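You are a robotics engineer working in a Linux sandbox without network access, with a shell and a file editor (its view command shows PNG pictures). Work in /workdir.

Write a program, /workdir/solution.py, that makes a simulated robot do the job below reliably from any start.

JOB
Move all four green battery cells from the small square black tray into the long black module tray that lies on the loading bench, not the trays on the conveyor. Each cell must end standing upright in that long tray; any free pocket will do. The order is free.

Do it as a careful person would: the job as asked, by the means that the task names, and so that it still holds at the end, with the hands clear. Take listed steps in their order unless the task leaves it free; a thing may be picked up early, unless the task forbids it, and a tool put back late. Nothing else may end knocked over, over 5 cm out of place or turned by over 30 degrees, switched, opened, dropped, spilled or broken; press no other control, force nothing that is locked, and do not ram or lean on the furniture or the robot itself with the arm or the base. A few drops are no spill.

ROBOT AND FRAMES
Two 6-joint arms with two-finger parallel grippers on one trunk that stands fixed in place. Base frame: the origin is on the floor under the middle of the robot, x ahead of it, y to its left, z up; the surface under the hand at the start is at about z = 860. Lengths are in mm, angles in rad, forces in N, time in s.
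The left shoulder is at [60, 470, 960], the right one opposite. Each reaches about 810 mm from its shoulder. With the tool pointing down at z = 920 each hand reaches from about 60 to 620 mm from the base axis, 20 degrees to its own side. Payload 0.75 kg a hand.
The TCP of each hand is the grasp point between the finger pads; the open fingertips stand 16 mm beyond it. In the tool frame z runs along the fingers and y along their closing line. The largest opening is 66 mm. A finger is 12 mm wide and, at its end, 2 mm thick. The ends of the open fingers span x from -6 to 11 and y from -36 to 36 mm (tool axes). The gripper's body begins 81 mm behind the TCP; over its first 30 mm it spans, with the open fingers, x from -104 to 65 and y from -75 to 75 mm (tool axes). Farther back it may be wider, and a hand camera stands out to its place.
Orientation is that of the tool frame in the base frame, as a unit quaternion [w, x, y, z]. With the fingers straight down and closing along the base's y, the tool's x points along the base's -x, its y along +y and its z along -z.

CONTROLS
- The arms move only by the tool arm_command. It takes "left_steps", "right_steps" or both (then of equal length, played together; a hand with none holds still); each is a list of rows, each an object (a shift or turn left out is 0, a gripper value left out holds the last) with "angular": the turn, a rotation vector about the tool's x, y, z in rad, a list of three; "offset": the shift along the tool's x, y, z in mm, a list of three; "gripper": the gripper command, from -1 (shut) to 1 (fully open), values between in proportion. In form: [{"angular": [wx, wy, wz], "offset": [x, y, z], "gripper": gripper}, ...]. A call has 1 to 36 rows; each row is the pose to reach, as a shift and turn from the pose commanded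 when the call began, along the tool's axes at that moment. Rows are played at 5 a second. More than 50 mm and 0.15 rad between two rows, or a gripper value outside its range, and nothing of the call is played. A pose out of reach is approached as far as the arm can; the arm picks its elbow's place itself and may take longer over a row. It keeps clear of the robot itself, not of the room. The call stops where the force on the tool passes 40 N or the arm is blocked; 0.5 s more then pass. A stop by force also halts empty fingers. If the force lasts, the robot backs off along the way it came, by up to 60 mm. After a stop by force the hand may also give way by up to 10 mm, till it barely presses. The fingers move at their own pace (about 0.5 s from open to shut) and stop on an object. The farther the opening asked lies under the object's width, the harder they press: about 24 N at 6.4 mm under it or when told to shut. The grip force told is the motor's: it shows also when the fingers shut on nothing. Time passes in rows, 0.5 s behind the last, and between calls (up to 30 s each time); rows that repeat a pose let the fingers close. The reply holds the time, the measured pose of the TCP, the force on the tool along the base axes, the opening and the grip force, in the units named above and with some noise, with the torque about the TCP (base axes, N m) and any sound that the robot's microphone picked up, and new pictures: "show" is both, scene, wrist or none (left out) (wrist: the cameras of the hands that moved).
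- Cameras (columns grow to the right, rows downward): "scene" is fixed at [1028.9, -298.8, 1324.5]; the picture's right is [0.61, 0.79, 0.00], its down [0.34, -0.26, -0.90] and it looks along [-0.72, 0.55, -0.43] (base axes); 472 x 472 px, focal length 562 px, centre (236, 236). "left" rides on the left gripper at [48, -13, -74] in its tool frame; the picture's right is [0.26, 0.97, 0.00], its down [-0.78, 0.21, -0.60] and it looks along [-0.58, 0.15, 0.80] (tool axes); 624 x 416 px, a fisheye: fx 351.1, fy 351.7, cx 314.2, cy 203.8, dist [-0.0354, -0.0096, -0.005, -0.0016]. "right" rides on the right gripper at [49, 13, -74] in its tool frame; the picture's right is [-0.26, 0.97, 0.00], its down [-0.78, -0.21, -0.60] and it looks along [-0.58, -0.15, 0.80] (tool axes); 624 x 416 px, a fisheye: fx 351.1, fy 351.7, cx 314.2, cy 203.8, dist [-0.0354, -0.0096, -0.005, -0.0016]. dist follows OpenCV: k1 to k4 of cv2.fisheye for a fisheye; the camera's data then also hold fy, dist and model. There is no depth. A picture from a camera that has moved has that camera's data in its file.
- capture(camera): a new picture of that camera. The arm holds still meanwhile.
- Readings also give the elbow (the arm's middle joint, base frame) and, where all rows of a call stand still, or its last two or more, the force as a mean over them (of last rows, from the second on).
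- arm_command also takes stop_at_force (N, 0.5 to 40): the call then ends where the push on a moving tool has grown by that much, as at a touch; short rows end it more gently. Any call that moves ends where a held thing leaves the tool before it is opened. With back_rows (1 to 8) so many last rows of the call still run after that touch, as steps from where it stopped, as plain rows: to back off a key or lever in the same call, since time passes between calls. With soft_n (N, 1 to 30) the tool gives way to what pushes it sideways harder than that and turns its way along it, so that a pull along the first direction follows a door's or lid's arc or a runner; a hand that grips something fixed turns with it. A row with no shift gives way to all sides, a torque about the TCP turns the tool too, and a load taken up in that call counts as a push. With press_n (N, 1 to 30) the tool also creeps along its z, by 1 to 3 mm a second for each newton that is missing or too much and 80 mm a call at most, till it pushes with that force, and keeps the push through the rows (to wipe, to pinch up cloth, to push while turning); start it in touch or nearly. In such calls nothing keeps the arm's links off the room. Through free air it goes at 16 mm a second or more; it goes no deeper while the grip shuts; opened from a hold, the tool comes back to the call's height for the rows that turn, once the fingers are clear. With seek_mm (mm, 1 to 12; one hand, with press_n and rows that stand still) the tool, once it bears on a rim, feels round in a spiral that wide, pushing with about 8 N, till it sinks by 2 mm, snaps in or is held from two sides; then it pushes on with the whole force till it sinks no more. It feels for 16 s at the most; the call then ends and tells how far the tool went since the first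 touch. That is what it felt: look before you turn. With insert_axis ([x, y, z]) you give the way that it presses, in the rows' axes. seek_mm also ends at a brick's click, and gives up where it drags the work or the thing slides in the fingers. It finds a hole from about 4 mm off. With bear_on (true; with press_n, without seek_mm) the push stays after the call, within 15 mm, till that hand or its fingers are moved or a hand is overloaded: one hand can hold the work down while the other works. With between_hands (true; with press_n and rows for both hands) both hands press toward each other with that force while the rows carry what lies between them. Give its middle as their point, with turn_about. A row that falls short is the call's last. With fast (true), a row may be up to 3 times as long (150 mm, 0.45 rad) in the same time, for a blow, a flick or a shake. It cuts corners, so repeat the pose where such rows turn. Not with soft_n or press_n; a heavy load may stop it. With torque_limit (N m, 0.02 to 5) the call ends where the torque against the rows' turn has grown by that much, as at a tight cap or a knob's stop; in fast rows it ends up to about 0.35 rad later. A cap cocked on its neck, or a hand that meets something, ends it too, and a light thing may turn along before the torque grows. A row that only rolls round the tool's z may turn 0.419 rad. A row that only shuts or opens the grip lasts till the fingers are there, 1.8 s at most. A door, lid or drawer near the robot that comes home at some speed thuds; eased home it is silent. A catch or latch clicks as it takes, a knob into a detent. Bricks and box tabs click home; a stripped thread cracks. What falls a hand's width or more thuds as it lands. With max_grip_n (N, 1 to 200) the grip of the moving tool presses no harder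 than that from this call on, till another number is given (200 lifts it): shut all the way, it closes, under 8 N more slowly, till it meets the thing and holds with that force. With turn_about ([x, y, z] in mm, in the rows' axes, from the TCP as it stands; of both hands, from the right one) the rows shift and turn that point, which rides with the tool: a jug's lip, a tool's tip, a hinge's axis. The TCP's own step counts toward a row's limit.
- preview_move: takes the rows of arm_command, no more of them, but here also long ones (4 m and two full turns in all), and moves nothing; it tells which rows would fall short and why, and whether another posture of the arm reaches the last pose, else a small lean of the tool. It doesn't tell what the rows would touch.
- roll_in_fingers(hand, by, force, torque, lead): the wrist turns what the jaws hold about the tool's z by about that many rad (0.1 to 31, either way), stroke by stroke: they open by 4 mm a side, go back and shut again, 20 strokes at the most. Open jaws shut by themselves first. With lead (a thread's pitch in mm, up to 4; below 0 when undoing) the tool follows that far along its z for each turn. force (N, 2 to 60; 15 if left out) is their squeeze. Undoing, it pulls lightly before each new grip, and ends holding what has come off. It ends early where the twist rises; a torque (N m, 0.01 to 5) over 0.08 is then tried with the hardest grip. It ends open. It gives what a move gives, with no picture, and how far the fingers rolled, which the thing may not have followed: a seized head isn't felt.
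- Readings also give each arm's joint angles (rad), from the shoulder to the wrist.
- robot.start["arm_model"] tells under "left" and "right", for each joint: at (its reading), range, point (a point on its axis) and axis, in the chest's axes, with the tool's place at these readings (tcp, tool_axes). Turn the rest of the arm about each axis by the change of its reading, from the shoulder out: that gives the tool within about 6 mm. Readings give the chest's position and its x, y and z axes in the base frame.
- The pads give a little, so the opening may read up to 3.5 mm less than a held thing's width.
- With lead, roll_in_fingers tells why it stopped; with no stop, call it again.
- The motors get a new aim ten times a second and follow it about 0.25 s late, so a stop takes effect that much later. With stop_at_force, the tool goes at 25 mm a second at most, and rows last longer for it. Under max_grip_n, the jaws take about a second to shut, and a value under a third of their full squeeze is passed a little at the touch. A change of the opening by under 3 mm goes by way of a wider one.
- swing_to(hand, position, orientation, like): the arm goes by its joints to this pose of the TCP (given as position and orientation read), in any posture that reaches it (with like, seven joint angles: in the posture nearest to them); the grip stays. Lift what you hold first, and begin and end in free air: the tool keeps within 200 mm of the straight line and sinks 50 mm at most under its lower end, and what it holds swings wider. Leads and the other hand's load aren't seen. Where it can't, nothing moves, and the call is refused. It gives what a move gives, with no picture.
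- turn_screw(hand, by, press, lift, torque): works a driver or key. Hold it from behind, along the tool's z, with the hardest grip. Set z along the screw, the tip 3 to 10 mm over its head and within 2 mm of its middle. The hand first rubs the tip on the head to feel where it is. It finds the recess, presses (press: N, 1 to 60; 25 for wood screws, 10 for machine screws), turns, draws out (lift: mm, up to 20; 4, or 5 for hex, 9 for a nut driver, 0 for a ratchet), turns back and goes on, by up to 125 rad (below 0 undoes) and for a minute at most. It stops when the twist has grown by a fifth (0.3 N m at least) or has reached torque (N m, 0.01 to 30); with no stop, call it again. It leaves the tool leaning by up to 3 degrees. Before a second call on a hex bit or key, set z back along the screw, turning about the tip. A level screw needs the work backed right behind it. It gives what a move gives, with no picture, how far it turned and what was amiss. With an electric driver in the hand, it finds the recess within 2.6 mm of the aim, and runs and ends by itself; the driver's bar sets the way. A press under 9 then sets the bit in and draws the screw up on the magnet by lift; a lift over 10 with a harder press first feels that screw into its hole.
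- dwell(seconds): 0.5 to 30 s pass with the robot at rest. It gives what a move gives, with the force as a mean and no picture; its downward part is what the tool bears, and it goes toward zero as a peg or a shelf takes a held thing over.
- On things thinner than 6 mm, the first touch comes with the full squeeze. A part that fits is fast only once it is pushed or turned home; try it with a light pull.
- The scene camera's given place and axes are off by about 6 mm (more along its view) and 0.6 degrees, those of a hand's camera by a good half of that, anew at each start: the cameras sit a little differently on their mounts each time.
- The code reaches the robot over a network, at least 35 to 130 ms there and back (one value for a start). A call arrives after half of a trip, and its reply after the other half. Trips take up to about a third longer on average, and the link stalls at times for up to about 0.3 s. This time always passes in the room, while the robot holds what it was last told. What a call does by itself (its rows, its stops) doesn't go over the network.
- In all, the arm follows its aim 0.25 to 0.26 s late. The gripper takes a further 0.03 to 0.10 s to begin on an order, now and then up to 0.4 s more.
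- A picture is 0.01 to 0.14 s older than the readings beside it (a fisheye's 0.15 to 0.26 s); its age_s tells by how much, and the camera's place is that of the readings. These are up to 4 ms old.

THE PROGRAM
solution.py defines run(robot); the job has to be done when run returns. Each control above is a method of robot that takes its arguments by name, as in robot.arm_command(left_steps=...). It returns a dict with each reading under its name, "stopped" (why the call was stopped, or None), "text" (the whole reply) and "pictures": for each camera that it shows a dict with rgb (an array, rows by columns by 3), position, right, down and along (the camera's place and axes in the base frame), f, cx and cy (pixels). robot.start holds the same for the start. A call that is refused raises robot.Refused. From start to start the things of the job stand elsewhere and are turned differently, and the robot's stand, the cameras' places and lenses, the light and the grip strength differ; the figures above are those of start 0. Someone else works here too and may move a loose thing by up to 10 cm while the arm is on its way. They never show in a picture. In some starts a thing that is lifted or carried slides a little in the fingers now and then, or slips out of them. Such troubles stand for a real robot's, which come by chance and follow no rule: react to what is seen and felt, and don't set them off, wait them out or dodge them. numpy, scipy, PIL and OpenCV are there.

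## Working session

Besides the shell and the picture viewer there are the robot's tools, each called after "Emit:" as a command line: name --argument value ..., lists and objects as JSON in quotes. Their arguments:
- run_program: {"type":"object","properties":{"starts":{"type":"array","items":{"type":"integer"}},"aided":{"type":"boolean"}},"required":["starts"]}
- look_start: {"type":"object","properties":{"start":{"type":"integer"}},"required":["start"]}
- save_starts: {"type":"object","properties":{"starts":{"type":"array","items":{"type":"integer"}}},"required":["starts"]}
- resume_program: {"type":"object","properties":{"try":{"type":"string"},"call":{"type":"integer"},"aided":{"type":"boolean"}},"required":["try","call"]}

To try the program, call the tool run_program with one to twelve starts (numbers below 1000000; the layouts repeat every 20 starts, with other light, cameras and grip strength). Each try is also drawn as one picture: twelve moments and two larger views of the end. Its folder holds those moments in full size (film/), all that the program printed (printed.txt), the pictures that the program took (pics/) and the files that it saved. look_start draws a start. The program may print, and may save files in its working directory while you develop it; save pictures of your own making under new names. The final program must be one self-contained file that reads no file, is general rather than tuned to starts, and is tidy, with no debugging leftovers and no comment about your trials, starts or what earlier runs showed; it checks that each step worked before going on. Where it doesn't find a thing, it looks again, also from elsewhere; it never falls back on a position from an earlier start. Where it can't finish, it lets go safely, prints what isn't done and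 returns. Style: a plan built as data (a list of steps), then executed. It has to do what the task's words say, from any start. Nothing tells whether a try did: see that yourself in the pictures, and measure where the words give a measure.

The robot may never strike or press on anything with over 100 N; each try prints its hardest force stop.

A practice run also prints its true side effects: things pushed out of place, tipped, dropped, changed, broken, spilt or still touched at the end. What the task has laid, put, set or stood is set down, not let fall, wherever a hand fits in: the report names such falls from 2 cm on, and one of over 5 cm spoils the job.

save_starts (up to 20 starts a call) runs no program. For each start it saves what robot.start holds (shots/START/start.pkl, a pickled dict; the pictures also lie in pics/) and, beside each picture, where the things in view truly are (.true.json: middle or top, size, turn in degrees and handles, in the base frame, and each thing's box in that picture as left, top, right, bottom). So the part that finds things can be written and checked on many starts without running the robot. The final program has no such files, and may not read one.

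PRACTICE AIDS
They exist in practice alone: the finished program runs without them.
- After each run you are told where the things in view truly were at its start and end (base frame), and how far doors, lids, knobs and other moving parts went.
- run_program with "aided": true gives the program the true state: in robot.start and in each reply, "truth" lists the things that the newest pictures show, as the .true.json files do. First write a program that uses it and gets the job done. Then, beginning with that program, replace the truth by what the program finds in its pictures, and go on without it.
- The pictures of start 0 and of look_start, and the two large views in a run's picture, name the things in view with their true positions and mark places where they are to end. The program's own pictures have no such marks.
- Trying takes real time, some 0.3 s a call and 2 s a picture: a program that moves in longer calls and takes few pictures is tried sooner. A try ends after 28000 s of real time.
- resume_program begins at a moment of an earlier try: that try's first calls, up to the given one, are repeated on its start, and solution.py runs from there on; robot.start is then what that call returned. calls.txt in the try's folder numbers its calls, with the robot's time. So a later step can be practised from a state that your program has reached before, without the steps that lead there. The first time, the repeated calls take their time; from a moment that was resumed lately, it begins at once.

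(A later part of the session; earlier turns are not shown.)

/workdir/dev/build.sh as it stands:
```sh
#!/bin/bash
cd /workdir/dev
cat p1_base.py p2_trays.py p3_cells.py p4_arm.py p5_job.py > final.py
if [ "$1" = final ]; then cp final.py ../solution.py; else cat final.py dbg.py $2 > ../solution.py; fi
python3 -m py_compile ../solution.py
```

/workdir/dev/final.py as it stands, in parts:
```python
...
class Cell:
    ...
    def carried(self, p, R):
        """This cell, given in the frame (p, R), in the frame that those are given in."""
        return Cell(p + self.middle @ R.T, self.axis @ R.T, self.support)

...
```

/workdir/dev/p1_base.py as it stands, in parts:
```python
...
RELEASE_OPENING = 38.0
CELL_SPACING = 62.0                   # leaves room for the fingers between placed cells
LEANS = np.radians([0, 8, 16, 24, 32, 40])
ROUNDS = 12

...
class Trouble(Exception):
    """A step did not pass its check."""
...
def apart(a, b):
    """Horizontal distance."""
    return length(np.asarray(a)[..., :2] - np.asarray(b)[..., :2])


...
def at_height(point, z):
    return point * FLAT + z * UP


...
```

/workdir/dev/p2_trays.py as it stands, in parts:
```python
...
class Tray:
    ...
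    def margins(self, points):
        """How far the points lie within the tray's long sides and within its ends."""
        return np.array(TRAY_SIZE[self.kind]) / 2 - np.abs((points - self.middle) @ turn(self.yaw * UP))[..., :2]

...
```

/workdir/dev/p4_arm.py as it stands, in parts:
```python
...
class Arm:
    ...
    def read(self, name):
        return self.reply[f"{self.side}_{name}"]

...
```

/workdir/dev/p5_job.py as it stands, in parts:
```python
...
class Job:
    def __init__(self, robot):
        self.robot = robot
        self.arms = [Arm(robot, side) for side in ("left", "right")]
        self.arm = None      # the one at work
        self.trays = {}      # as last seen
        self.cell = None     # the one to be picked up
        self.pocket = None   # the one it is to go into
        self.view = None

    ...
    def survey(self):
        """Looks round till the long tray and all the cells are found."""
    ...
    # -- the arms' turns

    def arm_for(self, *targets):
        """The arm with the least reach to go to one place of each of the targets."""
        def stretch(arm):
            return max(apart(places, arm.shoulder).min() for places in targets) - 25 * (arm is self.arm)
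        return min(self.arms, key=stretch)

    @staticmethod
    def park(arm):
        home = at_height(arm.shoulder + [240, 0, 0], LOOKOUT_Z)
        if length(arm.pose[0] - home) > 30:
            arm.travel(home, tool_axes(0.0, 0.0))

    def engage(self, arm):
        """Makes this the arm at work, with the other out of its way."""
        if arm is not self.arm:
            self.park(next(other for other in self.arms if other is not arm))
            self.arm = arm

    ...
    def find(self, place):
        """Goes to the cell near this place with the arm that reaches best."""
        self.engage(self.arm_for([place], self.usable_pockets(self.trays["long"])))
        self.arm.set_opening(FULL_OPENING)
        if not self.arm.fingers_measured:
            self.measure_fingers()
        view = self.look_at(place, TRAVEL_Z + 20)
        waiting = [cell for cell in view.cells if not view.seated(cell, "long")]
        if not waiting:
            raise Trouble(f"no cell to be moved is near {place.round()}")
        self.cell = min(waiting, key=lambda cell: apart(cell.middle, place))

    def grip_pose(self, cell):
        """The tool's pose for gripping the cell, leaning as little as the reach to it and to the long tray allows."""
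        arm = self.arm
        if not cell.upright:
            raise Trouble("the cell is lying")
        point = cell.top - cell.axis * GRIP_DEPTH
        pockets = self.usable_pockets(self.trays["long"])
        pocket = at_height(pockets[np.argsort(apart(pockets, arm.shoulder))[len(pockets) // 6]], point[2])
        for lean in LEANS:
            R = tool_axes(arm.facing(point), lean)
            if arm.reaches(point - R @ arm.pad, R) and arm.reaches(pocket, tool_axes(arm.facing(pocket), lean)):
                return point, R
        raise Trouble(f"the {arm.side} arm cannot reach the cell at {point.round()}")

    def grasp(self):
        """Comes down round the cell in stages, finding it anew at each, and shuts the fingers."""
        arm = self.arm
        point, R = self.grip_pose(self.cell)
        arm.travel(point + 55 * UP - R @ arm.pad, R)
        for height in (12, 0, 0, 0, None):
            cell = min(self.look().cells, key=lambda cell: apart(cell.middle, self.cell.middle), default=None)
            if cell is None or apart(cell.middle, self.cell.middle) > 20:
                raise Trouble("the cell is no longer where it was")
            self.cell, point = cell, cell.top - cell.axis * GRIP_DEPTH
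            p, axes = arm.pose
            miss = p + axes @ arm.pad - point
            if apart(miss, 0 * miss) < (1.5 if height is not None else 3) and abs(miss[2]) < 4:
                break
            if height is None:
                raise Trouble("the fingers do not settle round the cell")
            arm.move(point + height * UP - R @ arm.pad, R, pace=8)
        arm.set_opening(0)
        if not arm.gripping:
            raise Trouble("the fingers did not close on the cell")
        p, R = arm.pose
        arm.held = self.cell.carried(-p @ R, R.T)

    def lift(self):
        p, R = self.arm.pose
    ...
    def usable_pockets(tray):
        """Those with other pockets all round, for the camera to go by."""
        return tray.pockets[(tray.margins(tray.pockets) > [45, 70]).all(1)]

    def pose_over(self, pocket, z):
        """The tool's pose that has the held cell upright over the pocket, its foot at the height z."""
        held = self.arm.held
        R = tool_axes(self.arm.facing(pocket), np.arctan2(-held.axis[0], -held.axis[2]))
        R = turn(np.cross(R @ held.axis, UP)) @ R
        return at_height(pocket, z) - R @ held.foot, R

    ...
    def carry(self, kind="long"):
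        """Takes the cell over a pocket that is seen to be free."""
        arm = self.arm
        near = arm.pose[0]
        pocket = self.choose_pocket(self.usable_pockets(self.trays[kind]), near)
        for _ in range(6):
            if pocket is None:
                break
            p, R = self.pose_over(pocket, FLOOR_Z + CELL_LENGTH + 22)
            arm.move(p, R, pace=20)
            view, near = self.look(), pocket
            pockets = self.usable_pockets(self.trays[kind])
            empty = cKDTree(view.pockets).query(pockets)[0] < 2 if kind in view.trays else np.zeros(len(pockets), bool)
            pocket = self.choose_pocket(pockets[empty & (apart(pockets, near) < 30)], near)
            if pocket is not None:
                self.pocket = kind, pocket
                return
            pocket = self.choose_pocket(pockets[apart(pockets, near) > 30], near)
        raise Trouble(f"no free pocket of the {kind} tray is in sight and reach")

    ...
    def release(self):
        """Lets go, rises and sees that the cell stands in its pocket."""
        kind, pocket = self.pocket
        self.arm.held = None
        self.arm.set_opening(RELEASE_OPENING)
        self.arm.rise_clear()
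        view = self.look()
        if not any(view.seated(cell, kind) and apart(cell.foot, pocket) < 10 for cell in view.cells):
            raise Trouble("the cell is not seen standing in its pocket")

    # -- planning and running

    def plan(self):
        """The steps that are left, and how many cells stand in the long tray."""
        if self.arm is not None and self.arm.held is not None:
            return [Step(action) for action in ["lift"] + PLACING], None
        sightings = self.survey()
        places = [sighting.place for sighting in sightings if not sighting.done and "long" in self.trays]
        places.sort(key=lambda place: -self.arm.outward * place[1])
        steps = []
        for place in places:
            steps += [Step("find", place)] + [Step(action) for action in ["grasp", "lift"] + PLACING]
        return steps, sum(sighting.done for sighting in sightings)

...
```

```bash
cd /workdir/runs; tail -qn1 007_*/trace.txt; for s in 0 4; do echo START $s; awk '/^INSERT/{p=1} /^RELEASE/{p=0} p' 007_start$s/trace.txt | grep -v "cells\|look" | cut -c1-130 ; done | head -190
```

```text
real 465 cpu 34
real 468 cpu 51
real 396 cpu 29
real 427 cpu 31
real 340 cpu 27
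real 401 cpu 29
START 0
INSERT
  move #29 l t 52.1 [512.  218.1 959.6] err [ 1.9 -2.1 -2.4] rot [ 0.2  0.2 -0.3] lean 1 F [11.2, -6.9, 4.0]
    foot [ 1.6 -0.8 32.9]
  move #31 l t 54.9 [513.  217.8 936.4] err [ 0.1  0.4 -3.3] rot [-0.1  0.2 -0.1] lean 1 F [13.7, -7.4, 4.7]
    foot [-0.6 -0.   8.3]
   nudge #33 [ 0.5  0.  -2. ] -> [-0.7  0.2  8.1] lead [  0.6 -15.    4.5  -2.1  -4.    2.1]
   nudge #34 [ 0.5 -0.1 -2. ] -> [ 0.7 -0.2  3.8] lead [  0.9 -15.    4.5  -2.1  -4.    2.1]
   nudge #35 [-0.6  0.2 -2. ] -> [-0.   0.1  1.4] lead [  0.5 -15.    3.2  -2.1  -4.    2.1]
   nudge #36 [ 0.  -0.1 -2. ] -> [0.3 0.3 1. ] lead [  0.7 -15.    4.5  -2.1  -4.    2.1]
   nudge #37 [-0.2 -0.3 -2. ] -> [-0.8  0.2 -5.3] lead [  1.2 -15.    4.5  -2.1  -4.    2.1]
   nudge #38 [ 0.6 -0.1 -3. ] -> [-0.8  0.4 -6.5] lead [  1.7 -15.    4.5  -2.1  -4.    2.1]
   nudge #39 [ 0.6 -0.3 -3. ] -> [ -0.2   0.3 -10.9] lead [  2.2 -15.    4.5  -2.1  -4.    2.1]
   nudge #40 [ 0.2 -0.2 -3. ] -> [  0.7  -0.1 -11.8] lead [  2.2 -14.    4.5  -2.1  -4.    2.1]
   nudge #41 [-0.6  0.1 -3. ] -> [  0.   -0.1 -13.9] lead [  2.  -12.    4.5  -2.1  -4.    2.1]
    foot [ -0.1  -0.1 -13.9]
INSERT
  move #64 l t 104.5 [504.1 292.3 959.7] err [1.  1.  3.4] rot [-0.4 -0.6 -0. ] lean 1 F [3.2, -2.3, 5.9]
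    foot [ 0.5  0.9 37.5]
  move #66 l t 107.5 [504.5 292.4 936.4] err [0.6 0.5 3.8] rot [-0.  -0.3  0.1] lean 1 F [-1.6, 2.6, 2.9]
    foot [ 0.2  0.8 15.4]
   nudge #68 [-0.2 -0.6 -2. ] -> [-0.1 -0.1 13.7] lead [ 2.2 15.   4.5 -3.  -4.   2.4]
   nudge #69 [ 0.1  0.1 -2. ] -> [ 0.2 -0.1 11.4] lead [ 2.1 14.   4.5 -3.  -4.   2.4]
   nudge #70 [-0.2  0.1 -2. ] -> [-0.8 -0.3  8.6] lead [ 2.  12.   4.3 -3.  -4.   2.4]
   nudge #71 [ 0.6  0.3 -2. ] -> [ 0.2 -0.9  7. ] lead [ 1.5 12.   4.5 -3.  -4.   3. ]
   nudge #72 [-0.2  0.7 -2. ] -> [-0.2 -0.5  2. ] lead [-2.2 10.   4.5 -2.  -4.  -1. ]
   nudge #73 [ 0.2  0.4 -2. ] -> [-0.1 -0.1  1.1] lead [-2.2 10.   4.5 -2.  -4.  -1. ]
   nudge #74 [ 0.1  0.1 -2. ] -> [ 0.1 -0.  -0.1] lead [-2.2 10.   4.5 -2.  -4.  -1. ]
   nudge #75 [-0.1  0.  -2. ] -> [ 0.8  0.5 -0.9] lead [-0.1 10.   4.5 -2.  -4.  -1. ]
   nudge #76 [-0.7 -0.4 -2. ] -> [ 1.2  0.6 -1. ] lead [-0.1 12.   4.5 -2.  -4.  -1. ]
    foot [ 0.9  0.2 -1.1]
  move #78 l t 123.8 [504.9 292.5 936.4] err [-3.6  1.  -6.6] rot [0.3 0.6 0.3] lean 1 F [-3.5, 2.4, -9.3]
    foot [-3.1 -0.1  5.8]
   nudge #80 [ 2.5  0.1 -2. ] -> [0.4 0.2 6.4] lead [ -0.3 -15.    4.5  -0.3  -2.   -3. ]
   nudge #81 [-0.4 -0.1 -2. ] -> [1.1 0.3 6.5] lead [ -0.  -15.    4.5  -0.3  -4.   -3. ]
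   nudge #82 [-0.9 -0.2 -2. ] -> [1.  0.1 4.9] lead [  0.5 -14.    4.3  -0.3  -0.2  -3. ]
   nudge #83 [-0.8 -0.1 -2. ] -> [1.5 0.2 4.1] lead [  0.7 -14.    4.5  -0.3  -0.8  -3. ]
   nudge #84 [-1.2 -0.1 -2. ] -> [0.1 0.1 0.7] lead [  0.9 -14.    4.5  -0.3  -2.   -3. ]
   nudge #85 [-0.1 -0.1 -2. ] -> [ 0.5  0.1 -0.4] lead [  1.1 -14.    4.5  -0.3  -3.8  -3. ]
   nudge #86 [-0.4 -0.1 -2. ] -> [ 0.5 -0.  -0.9] lead [  1.3 -12.    4.5  -0.3  -4.   -3. ]
   nudge #87 [-0.4  0.  -2. ] -> [ 0.5  0.  -1.2] lead [  1.4 -10.    4.4  -0.3  -4.   -3. ]
   nudge #88 [-0.4 -0.  -2. ] -> [ 0.8  0.1 -1.2] lead [ 1.5 -8.   4.5 -0.3 -4.  -1. ]
    foot [ 0.9 -0.1 -1.2]
  move #90 l t 139.9 [504.8 292.2 936.1] err [-3.3  0.7 -5.8] rot [ 0.   0.4 -0.2] lean 1 F [-18.9, 6.7, -4.8]
    foot [-3.  -0.3  6.7]
   nudge #92 [ 2.4  0.3 -2. ] -> [1.3 0.5 5.6] lead [-0.4 11.   4.5 -1.  -2.   2.9]
   nudge #93 [-1.  -0.4 -2. ] -> [1.3 0.2 4.9] lead [ 1.9 11.   4.5 -1.  -4.   2.9]
   nudge #94 [-1.1 -0.1 -2. ] -> [-1.2  0.2  0.2] lead [ 2.1 11.   4.5 -1.   0.5  3. ]
    foot [-1.6  0.   0.1]
  move #96 l t 147.4 [504.7 292.1 936. ] err [-0.9  0.7 -1.2] rot [ 0.2  0.2 -0. ] lean 2 F [-19.7, 6.2, -4.2]
    foot [-0.8  0.3 11.1]
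   nudge #98 [ 0.7 -0.3 -2. ] -> [ 1.7  0.3 11. ] lead [ 2.1 14.7  4.5  1.  -2.  -0.1]
   nudge #99 [-1.4 -0.2 -2. ] -> [ 0.9 -0.   8.1] lead [ 0.5 14.7  2.4 -1.   1.9 -0.1]
   nudge #100 [-0.7  0.  -2. ] -> [0.8 0.1 6.7] lead [ 0.5 12.7  4.2 -1.  -2.9 -0.1]
   nudge #101 [-0.7 -0.  -2. ] -> [1.1 0.1 4.8] lead [ 0.6  9.7  4.5 -1.  -4.  -0.1]
   nudge #102 [-0.9 -0.1 -2. ] -> [0.1 0.  2.4] lead [ 0.7  9.7  4.4 -1.  -4.   0.9]
   nudge #103 [-0.1 -0.  -2. ] -> [-0.5 -0.  -0.7] lead [ 0.8  9.7  4.4 -1.  -4.   0.9]
   nudge #104 [ 0.4  0.  -2. ] -> [-0.3 -0.2 -1.9] lead [ 0.9  9.7  4.5 -1.  -4.   0.9]
   nudge #105 [ 0.2  0.1 -2. ] -> [-0.5 -0.4 -6.7] lead [ 0.7  7.7  4.5 -2.  -4.   2.9]
   nudge #106 [ 0.4  0.3 -3. ] -> [-0.  -0.3 -7.2] lead [ 0.3  7.7  4.5 -2.  -4.   2.9]
   nudge #107 [ 0.   0.3 -3. ] -> [  0.6  -0.4 -10.9] lead [-0.2  7.7  4.5 -1.  -4.   2.9]
   nudge #108 [-0.5  0.3 -3. ] -> [  0.6  -0.2 -12.2] lead [-0.6  7.7  4.5 -1.  -4.   2.9]
   nudge #109 [-0.5  0.2 -3. ] -> [  1.8  -0.2 -13.4] lead [ 1.   9.7  4.5 -3.  -4.   2.9]
   nudge #110 [-1.4  0.1 -3. ] -> [  1.7  -0.  -13.5] lead [ 0.8 14.7  4.5 -3.  -4.   2.9]
   nudge #111 [-1.4  0.  -3. ] -> [  1.9  -0.  -13.5] lead [ 0.7 15.   4.5 -3.  -4.   2.9]
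    foot [ -0.3  -0.2 -13.6]
INSERT
  move #132 l t 201.9 [503.  142.4 959. ] err [ 1.9 -0.6 -3.3] rot [ 0.1 -0.   0.1] lean 1 F [8.9, -5.9, 6.3]
    foot [ 1.8  0.9 31.1]
  move #134 l t 204.6 [503.1 142.2 936.3] err [ 0.4  0.2 -4.7] rot [ 0.2  0.2 -0.2] lean 1 F [28.3, -19.0, 2.9]
    foot [0.1 0.5 7.8]
   nudge #136 [-0.1 -0.4 -2. ] -> [-0.9 -0.4  5.1] lead [  0.5 -12.    4.5   3.   -4.   -1.8]
   nudge #137 [ 0.7  0.3 -2. ] -> [-0.8 -1.1  4.9] lead [ -2.  -10.    4.5   3.   -4.   -1.8]
   nudge #138 [ 0.7  0.8 -2. ] -> [ 0.5 -2.9  1.3] lead [ -2.2 -10.    4.5  -3.   -4.   -1.8]
    foot [-0.2 -3.   1.1]
  move #140 l t 212.3 [503.3 141.9 936. ] err [-0.1  0.3  4.2] rot [-0.1 -0.2  0.2] lean 1 F [-5.9, 4.5, -8.4]
    foot [ 0.7  0.9 18.9]
   nudge #142 [-0.6 -0.7 -2. ] -> [ 1.4  0.8 18.4] lead [ 2.2 -4.4  4.5 -3.  -3.1  0.9]
   nudge #143 [-1.1 -0.6 -2. ] -> [-1.   0.3 12.2] lead [ 2.2 -4.4  4.5 -3.  -3.1  0.9]
   nudge #144 [ 0.8 -0.3 -2. ] -> [-1.2  0.6  8.1] lead [ 2.2 -4.4  4.5 -3.  -3.1  0.9]
   nudge #145 [ 1.  -0.5 -2. ] -> [-1.1 -0.   8.3] lead [ 1.1 -4.4  4.5 -3.  -4.   0.9]
   nudge #146 [ 0.9  0.  -2. ] -> [ 0.4 -0.3  4.2] lead [ 1.1 -4.4  4.5 -3.  -4.   0.9]
   nudge #147 [-0.3  0.3 -2. ] -> [ 0.3 -0.4  4.4] lead [ 0.6 -2.4  4.5 -3.  -4.   0.9]
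   nudge #148 [-0.2  0.3 -2. ] -> [ 1.2 -0.3  4.9] lead [-0.  -2.4  4.5 -3.  -4.   0.9]
   nudge #149 [-1.   0.2 -2. ] -> [ 0.5 -0.4  1.6] lead [-0.5 -2.4  4.5 -3.   0.2  0.9]
   nudge #150 [-0.4  0.3 -2. ] -> [-1.2 -0.5 -3. ] lead [-1.1 -2.4  4.5 -3.  -2.   0.9]
   nudge #151 [ 1.   0.4 -2. ] -> [-1.1 -0.4 -2.7] lead [-1.8 -0.4  4.5 -3.  -4.   0.9]
   nudge #152 [ 0.8  0.3 -2. ] -> [ 0.6 -0.3 -3.1] lead [-2.2 -0.4  4.5 -3.  -4.   0.9]
   nudge #153 [-0.5  0.3 -2. ] -> [ 0.5 -0.4 -3.6] lead [-2.2 -0.4  4.5 -3.  -4.  -1.1]
   nudge #154 [-0.4  0.3 -2. ] -> [ 0.3 -0.2 -8.6] lead [-2.2 -0.4  4.5 -3.  -4.  -1.1]
   nudge #155 [-0.2  0.2 -3. ] -> [ -0.6  -0.2 -12.4] lead [-0.5 -0.4  4.5 -3.  -4.  -1.1]
   nudge #156 [ 0.5  0.2 -3. ] -> [ -0.   -0.1 -12.2] lead [-0.8 -0.4  4.5 -3.  -4.  -1.1]
   nudge #157 [ 0.   0.1 -3. ] -> [  0.7  -0.4 -13.7] lead [-1.  -0.4  4.5 -3.  -4.  -1.1]
    foot [ -0.3  -0.3 -13. ]
INSERT
  move #180 l t 273.1 [566.3 293.8 959.1] err [ 1.8  0.5 -8.9] rot [ 0.   0.6 -0. ] lean 1 F [31.3, -10.1, 3.9]
    foot [ 0.6  1.  25.9]
  move #182 l t 275.7 [566.8 293.8 936.3] err [0.4 0.5 1.7] rot [0.1 0.3 0.1] lean 1 F [28.6, -9.2, 2.0]
    foot [ 0.   0.9 13.7]
   nudge #184 [-0.  -0.7 -2. ] -> [ 0.3  0.4 11.3] lead [  1.6 -13.    2.2  -1.   -4.   -3. ]
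   nudge #185 [-0.2 -0.4 -2. ] -> [0.5 0.7 8.4] lead [  0.2 -11.    2.2   3.   -4.   -3. ]
   nudge #186 [-0.4 -0.5 -2. ] -> [-0.7 -0.6  6.6] lead [ 1.1 -4.   2.2  3.  -4.  -3. ]
   nudge #187 [ 0.6  0.5 -2. ] -> [-0.2 -0.7  6.3] lead [-2.  -4.   4.5  3.  -4.  -3. ]
   nudge #188 [ 0.2  0.5 -2. ] -> [ 0.1 -0.6  6.4] lead [-2.2 -4.   4.5  3.  -4.  -3. ]
   nudge #189 [-0.   0.5 -2. ] -> [ 0.9 -0.4  7. ] lead [-2.2 -2.   4.5  3.  -4.  -3. ]
    foot [ 1.  -0.3  6.9]
  move #191 l t 287.8 [566.6 293.4 936.6] err [-1.2  0.8 -3. ] rot [-0.  -0.1  0.2] lean 1 F [-17.3, 4.0, -6.9]
    foot [-1.1  0.4  9.3]
   nudge #193 [ 0.9 -0.3 -2. ] -> [0.7 0.7 9.4] lead [ 0.5 15.   4.5  1.1 -4.  -1. ]
   nudge #194 [-0.5 -0.6 -2. ] -> [0.6 0.7 9.2] lead [ 2.2 15.   4.5  1.1 -4.  -1. ]
   nudge #195 [-0.5 -0.6 -2. ] -> [0.  0.5 5.1] lead [ 2.2 15.   4.5  1.1 -4.  -1. ]
   nudge #196 [-0.  -0.4 -2. ] -> [0.4 0.4 3.8] lead [ 2.2 15.   4.5  1.1 -4.  -1. ]
   nudge #197 [-0.3 -0.3 -2. ] -> [-1.  -0.2 -0.3] lead [ 0.8 15.   4.5  1.1 -4.  -1. ]
   nudge #198 [ 0.8  0.2 -2. ] -> [-0.8 -0.4 -0.4] lead [ 0.6 15.   4.5  1.1 -4.  -1. ]
   nudge #199 [ 0.6  0.3 -2. ] -> [-0.6 -0.4 -0.4] lead [ 0.1 15.   4.5  1.1 -4.  -1. ]
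   nudge #200 [ 0.5  0.3 -2. ] -> [ 2.7 -0.7 -1.3] lead [-0.5 13.   4.5  0.1 -4.  -1. ]
    foot [ 2.4 -0.6 -0.9]
  move #202 l t 302.5 [566.8 293.3 936.2] err [-0.9  0.4  1.6] rot [ 0.  -0.2 -0.3] lean 1 F [-23.8, 7.5, -6.3]
    foot [-0.5  0.3 13.8]
   nudge #204 [ 0.4 -0.2 -2. ] -> [-0.4  0.4  8.9] lead [ 0.4 14.   2.2 -1.  -2.   3. ]
   nudge #205 [ 0.3 -0.3 -2. ] -> [-0.2  0.4  8.6] lead [ 1.1 14.   4.5 -1.  -4.   2. ]
   nudge #206 [ 0.2 -0.3 -2. ] -> [-0.1  0.4  6. ] lead [ 1.7 12.   2.2 -1.  -4.   2. ]
   nudge #207 [ 0.1 -0.3 -2. ] -> [1.  0.5 5.8] lead [ 2.2 12.   4.5 -1.  -4.   2. ]
   nudge #208 [-0.8 -0.4 -2. ] -> [-0.3 -0.1  0.7] lead [ 1.  12.   4.5 -1.  -4.   2. ]
   nudge #209 [ 0.3  0.1 -2. ] -> [-0.1 -0.6  0.3] lead [ 0.8 12.   4.5 -1.  -4.   2. ]
   nudge #210 [ 0.1  0.5 -2. ] -> [ 0.1 -0.5 -0. ] lead [-1.9 12.   4.5 -1.  -4.   2. ]
   nudge #211 [-0.1  0.4 -2. ] -> [ 0.3 -0.3 -1.8] lead [-2.2 10.   4.5 -1.  -4.   2. ]
   nudge #212 [-0.3  0.3 -2. ] -> [-1.  -0.  -6.4] lead [-2.2 10.   4.5 -1.  -4.   3. ]
   nudge #213 [ 0.8  0.  -3. ] -> [  0.4   0.4 -10.8] lead [-2.2 10.   4.5 -1.  -4.   0. ]
   nudge #214 [-0.3 -0.3 -3. ] -> [ -0.2   0.5 -13.6] lead [-1.6 10.   4.5 -1.  -4.   0. ]
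    foot [ -0.2   0.3 -13.6]
START 4
INSERT
  move #27 r t 45.4 [ 470.7 -249.7  964.2] err [ 1.1 -1.2  2.5] rot [-0.1 -0.6  0. ] lean 1 F [2.9, 1.5, 6.4]
    foot [ 0.1 -1.2 36.9]
  move #29 r t 48.3 [ 471.5 -249.8  941.3] err [0.2 1.7 0.8] rot [-0.  -0.1  0. ] lean 1 F [3.3, 1.3, 5.9]
    foot [ 0.7  0.9 12. ]
   nudge #31 [-0.6 -0.7 -2. ] -> [-0.6  1.   9.4] lead [-2.2 15.   3.4  2.3 -4.   1.1]
   nudge #32 [ 0.5 -0.8 -2. ] -> [0.1 0.6 5.6] lead [-2.  15.   3.4  0.3 -4.  -0.9]
   nudge #33 [-0.1 -0.5 -2. ] -> [-0.2  0.4  4.4] lead [-1.  15.   4.5  0.3 -4.  -0.9]
   nudge #34 [ 0.2 -0.4 -2. ] -> [-0.8 -0.1  2.3] lead [-1.7 15.   4.3  0.3 -4.  -0.9]
   nudge #35 [ 0.7  0.1 -2. ] -> [ 0.7 -0.1  0.7] lead [-1.5 15.   4.5 -1.7 -4.  -0.9]
   nudge #36 [-0.5  0.  -2. ] -> [ 0.9 -0.  -0.7] lead [-1.4 14.   4.5 -1.7 -4.  -0.9]
   nudge #37 [-0.7  0.  -2. ] -> [-0.1 -0.2 -3.1] lead [-0.3 14.   3.4 -1.7 -3.4 -0.9]
   nudge #38 [ 0.1  0.1 -2. ] -> [-0.4 -0.2 -4.6] lead [ 0.  14.   4.3 -1.7 -4.  -0.9]
   nudge #39 [ 0.3  0.1 -3. ] -> [-0.1  0.2 -9.6] lead [ 0.4 14.   4.3 -1.7 -4.  -0.9]
   nudge #40 [ 0.1 -0.1 -3. ] -> [ -0.5  -0.1 -11.3] lead [ 0.1 14.   4.5 -1.7 -4.  -0.9]
   nudge #41 [ 0.4  0.1 -3. ] -> [  0.5  -0.3 -14.1] lead [ 0.4 14.   4.5 -2.7 -4.   1.1]
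    foot [  0.    0.  -13.6]
INSERT
  move #62 r t 97.4 [ 481.6 -323.9  965.7] err [ 2.7 -0.6  3.6] rot [-0.1 -0.1 -0. ] lean 0 F [2.0, 0.6, 7.2]
    foot [ 0.5 -2.1 37. ]
  move #64 r t 100.2 [ 482.5 -323.3  942.8] err [0.  0.7 0.7] rot [ 0.1 -0.3  0.2] lean 0 F [2.3, 0.1, 6.6]
    foot [ 0.3  0.6 11.9]
   nudge #66 [-0.3 -0.5 -2. ] -> [0.3 0.5 9.9] lead [-2.2 13.   4.5  1.1 -4.   1.1]
   nudge #67 [-0.2 -0.4 -2. ] -> [-0.6  0.5  7.3] lead [-2.2 13.   4.4  1.1 -4.   1.1]
   nudge #68 [ 0.5 -0.4 -2. ] -> [0.9 0.9 5.2] lead [-1.  11.   4.2 -3.  -4.   3. ]
   nudge #69 [-0.7 -0.7 -2. ] -> [0.8 0.5 4.1] lead [-1.7 11.   4.5 -3.  -4.   0. ]
   nudge #70 [-0.6 -0.4 -2. ] -> [-0.4  0.4  1.7] lead [-2.2 11.   2.5 -3.  -3.9  0. ]
   nudge #71 [ 0.3 -0.3 -2. ] -> [-0.4  0.5  0.2] lead [-2.2 11.   4.3 -3.  -4.   0. ]
   nudge #72 [ 0.3 -0.4 -2. ] -> [-0.5 -0.1 -4.3] lead [-2.2  9.   4.3 -1.  -4.   2. ]
   nudge #73 [ 0.4  0.  -3. ] -> [ 0.1 -0.  -5.6] lead [-2.   9.   4.5 -1.  -4.   2. ]
   nudge #74 [-0.1  0.  -3. ] -> [-0.4 -0.4 -9.8] lead [-2.   9.   4.5 -1.  -4.   2. ]
   nudge #75 [ 0.3  0.3 -3. ] -> [  0.2  -0.4 -12.7] lead [-1.3  9.   4.5  1.  -4.   2. ]
   nudge #76 [-0.1  0.3 -3. ] -> [  0.9  -0.6 -13.6] lead [-0.6  9.   4.5  1.  -4.   2. ]
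    foot [ -0.2  -0.5 -13.2]
INSERT
  move #97 r t 148.5 [ 470.8 -151.1  961.2] err [1.4 1.  3.5] rot [ 0.3 -0.4 -0.1] lean 1 F [3.1, 1.9, 6.4]
    foot [ 1.9  0.2 38.1]
  move #99 r t 151.4 [ 471.1 -151.1  938.1] err [0.1 0.6 0.2] rot [-0.1  0.   0. ] lean 1 F [3.4, 2.2, 6.1]
    foot [ 0.6  0.5 11.6]
   nudge #101 [-0.5 -0.4 -2. ] -> [-0.6  0.6  6.5] lead [-1.8 15.   4.5  1.  -4.   0. ]
   nudge #102 [ 0.5 -0.5 -2. ] -> [0.1 0.5 6. ] lead [-2.2 15.   4.5  1.  -4.   0. ]
   nudge #103 [-0.1 -0.4 -2. ] -> [0.5 0.4 5. ] lead [-2.2 13.   4.5  1.  -4.   0. ]
   nudge #104 [-0.4 -0.3 -2. ] -> [-0.4 -0.   2.6] lead [-0.8 13.   2.2  1.  -4.   0. ]
   nudge #105 [ 0.3  0.  -2. ] -> [0.4 0.1 1.6] lead [-0.8 13.   4.5  1.  -4.   0. ]
   nudge #106 [-0.3 -0.  -2. ] -> [ 0.1 -0.5 -1.9] lead [-0.9 10.   3.2  1.  -1.5  1. ]
   nudge #107 [-0.1  0.4 -2. ] -> [ 0.4 -0.1 -2.9] lead [ 1.9 10.   4.5  1.  -4.   1. ]
   nudge #108 [-0.3  0.1 -2. ] -> [ 0.5 -0.3 -3.9] lead [ 2.  10.   4.5 -1.  -4.   1. ]
   nudge #109 [-0.4  0.2 -2. ] -> [-0.6 -0.2 -7.5] lead [ 2.2  8.   4.5 -1.  -2.4  1. ]
   nudge #110 [ 0.5  0.1 -3. ] -> [ -0.6  -0.3 -13.2] lead [ 2.2  8.   4.5 -1.  -2.4  1. ]
   nudge #111 [ 0.5  0.3 -3. ] -> [  0.6  -0.3 -13.3] lead [ 2.2  8.   4.5  1.  -4.   1. ]
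   nudge #112 [-0.5  0.3 -3. ] -> [  0.8  -0.4 -13.4] lead [ 2.2 10.   4.5  1.  -4.   0. ]
    foot [  1.   -0.  -13.6]
INSERT
  move #135 r t 204.7 [ 544.2 -274.2  970. ] err [ 1.1 -0.9  1.9] rot [ 0.1 -0.6 -0.2] lean 1 F [4.4, 0.9, 7.1]
    foot [ 0.9 -1.8 35.3]
  move #137 r t 207.4 [ 543.8 -273.9  947.3] err [0.3 0.7 1.1] rot [0.1 0.1 0.2] lean 1 F [5.2, 2.1, 5.6]
    foot [ 0.6  0.9 12.6]
   nudge #139 [-0.5 -0.7 -2. ] -> [ 0.1  1.  10.4] lead [-0.5 15.   4.2 -3.  -4.   3. ]
```

```bash
cd /workdir/dev; python3 - <<'E'
s=open('p5_job.py').read()
s=s.replace("        self.cell = None     # the one to be picked up\n","        self.taken = []      # where cells are known to be\n        self.cell = None     # the one to be picked up\n")
s=s.replace("self.engage(self.arm_for([place], self.usable_pockets(self.trays[\"long\"])))","self.engage(self.arm_for([place], self.free_pockets(\"long\", place)))")
s=s.replace('''        pockets = self.usable_pockets(self.trays["long"])
        pocket = at_height(pockets[np.argsort(apart(pockets, arm.shoulder))[len(pockets) // 6]], point[2])
''','''        pockets = self.free_pockets("long", point)
        pocket = at_height(pockets[np.argsort(apart(pockets, arm.shoulder))[:5][-1]], point[2])
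''')
s=s.replace('''        arm.held = self.cell.carried(-p @ R, R.T)
''','''        arm.held = self.cell.carried(-p @ R, R.T)
        self.taken = [place for place in self.taken if apart(place, self.cell.middle) > 35]
''')
a=s.index("    @staticmethod\n    def usable_pockets"); b=s.index("    def pose_over")
s=s[:a]+'''    def free_pockets(self, kind, leaving=None):
        """Those that leave the fingers room and have other pockets all round, for the camera to go by."""
        tray = self.trays[kind]
        pockets = tray.pockets[(tray.margins(tray.pockets) > [45, 70]).all(1)]
        for place in self.taken:
            if leaving is None or apart(place, leaving) > 35:
                pockets = pockets[apart(pockets, place) > CELL_SPACING]
        if not len(pockets):
            raise Trouble(f"the {kind} tray has no room")
        return pockets

'''+s[b:]
s=s.replace("self.usable_pockets(self.trays[kind])","self.free_pockets(kind)")
s=s.replace('''            raise Trouble("the cell is not seen standing in its pocket")
''','''            raise Trouble("the cell is not seen standing in its pocket")
        self.taken.append(pocket)
''')
s=s.replace('''        sightings = self.survey()
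''','''        sightings = self.survey()
        self.taken = [sighting.place for sighting in sightings]
''')
open('p5_job.py','w').write(s)
s=open('p1_base.py').read()
s=s.replace("CELL_SPACING = 62.0 ","CELL_SPACING = 57.0 ").replace("ROUNDS = 12","ROUNDS = 5")
open('p1_base.py','w').write(s)
E
./build.sh dbg
```

```text
(no output)
```

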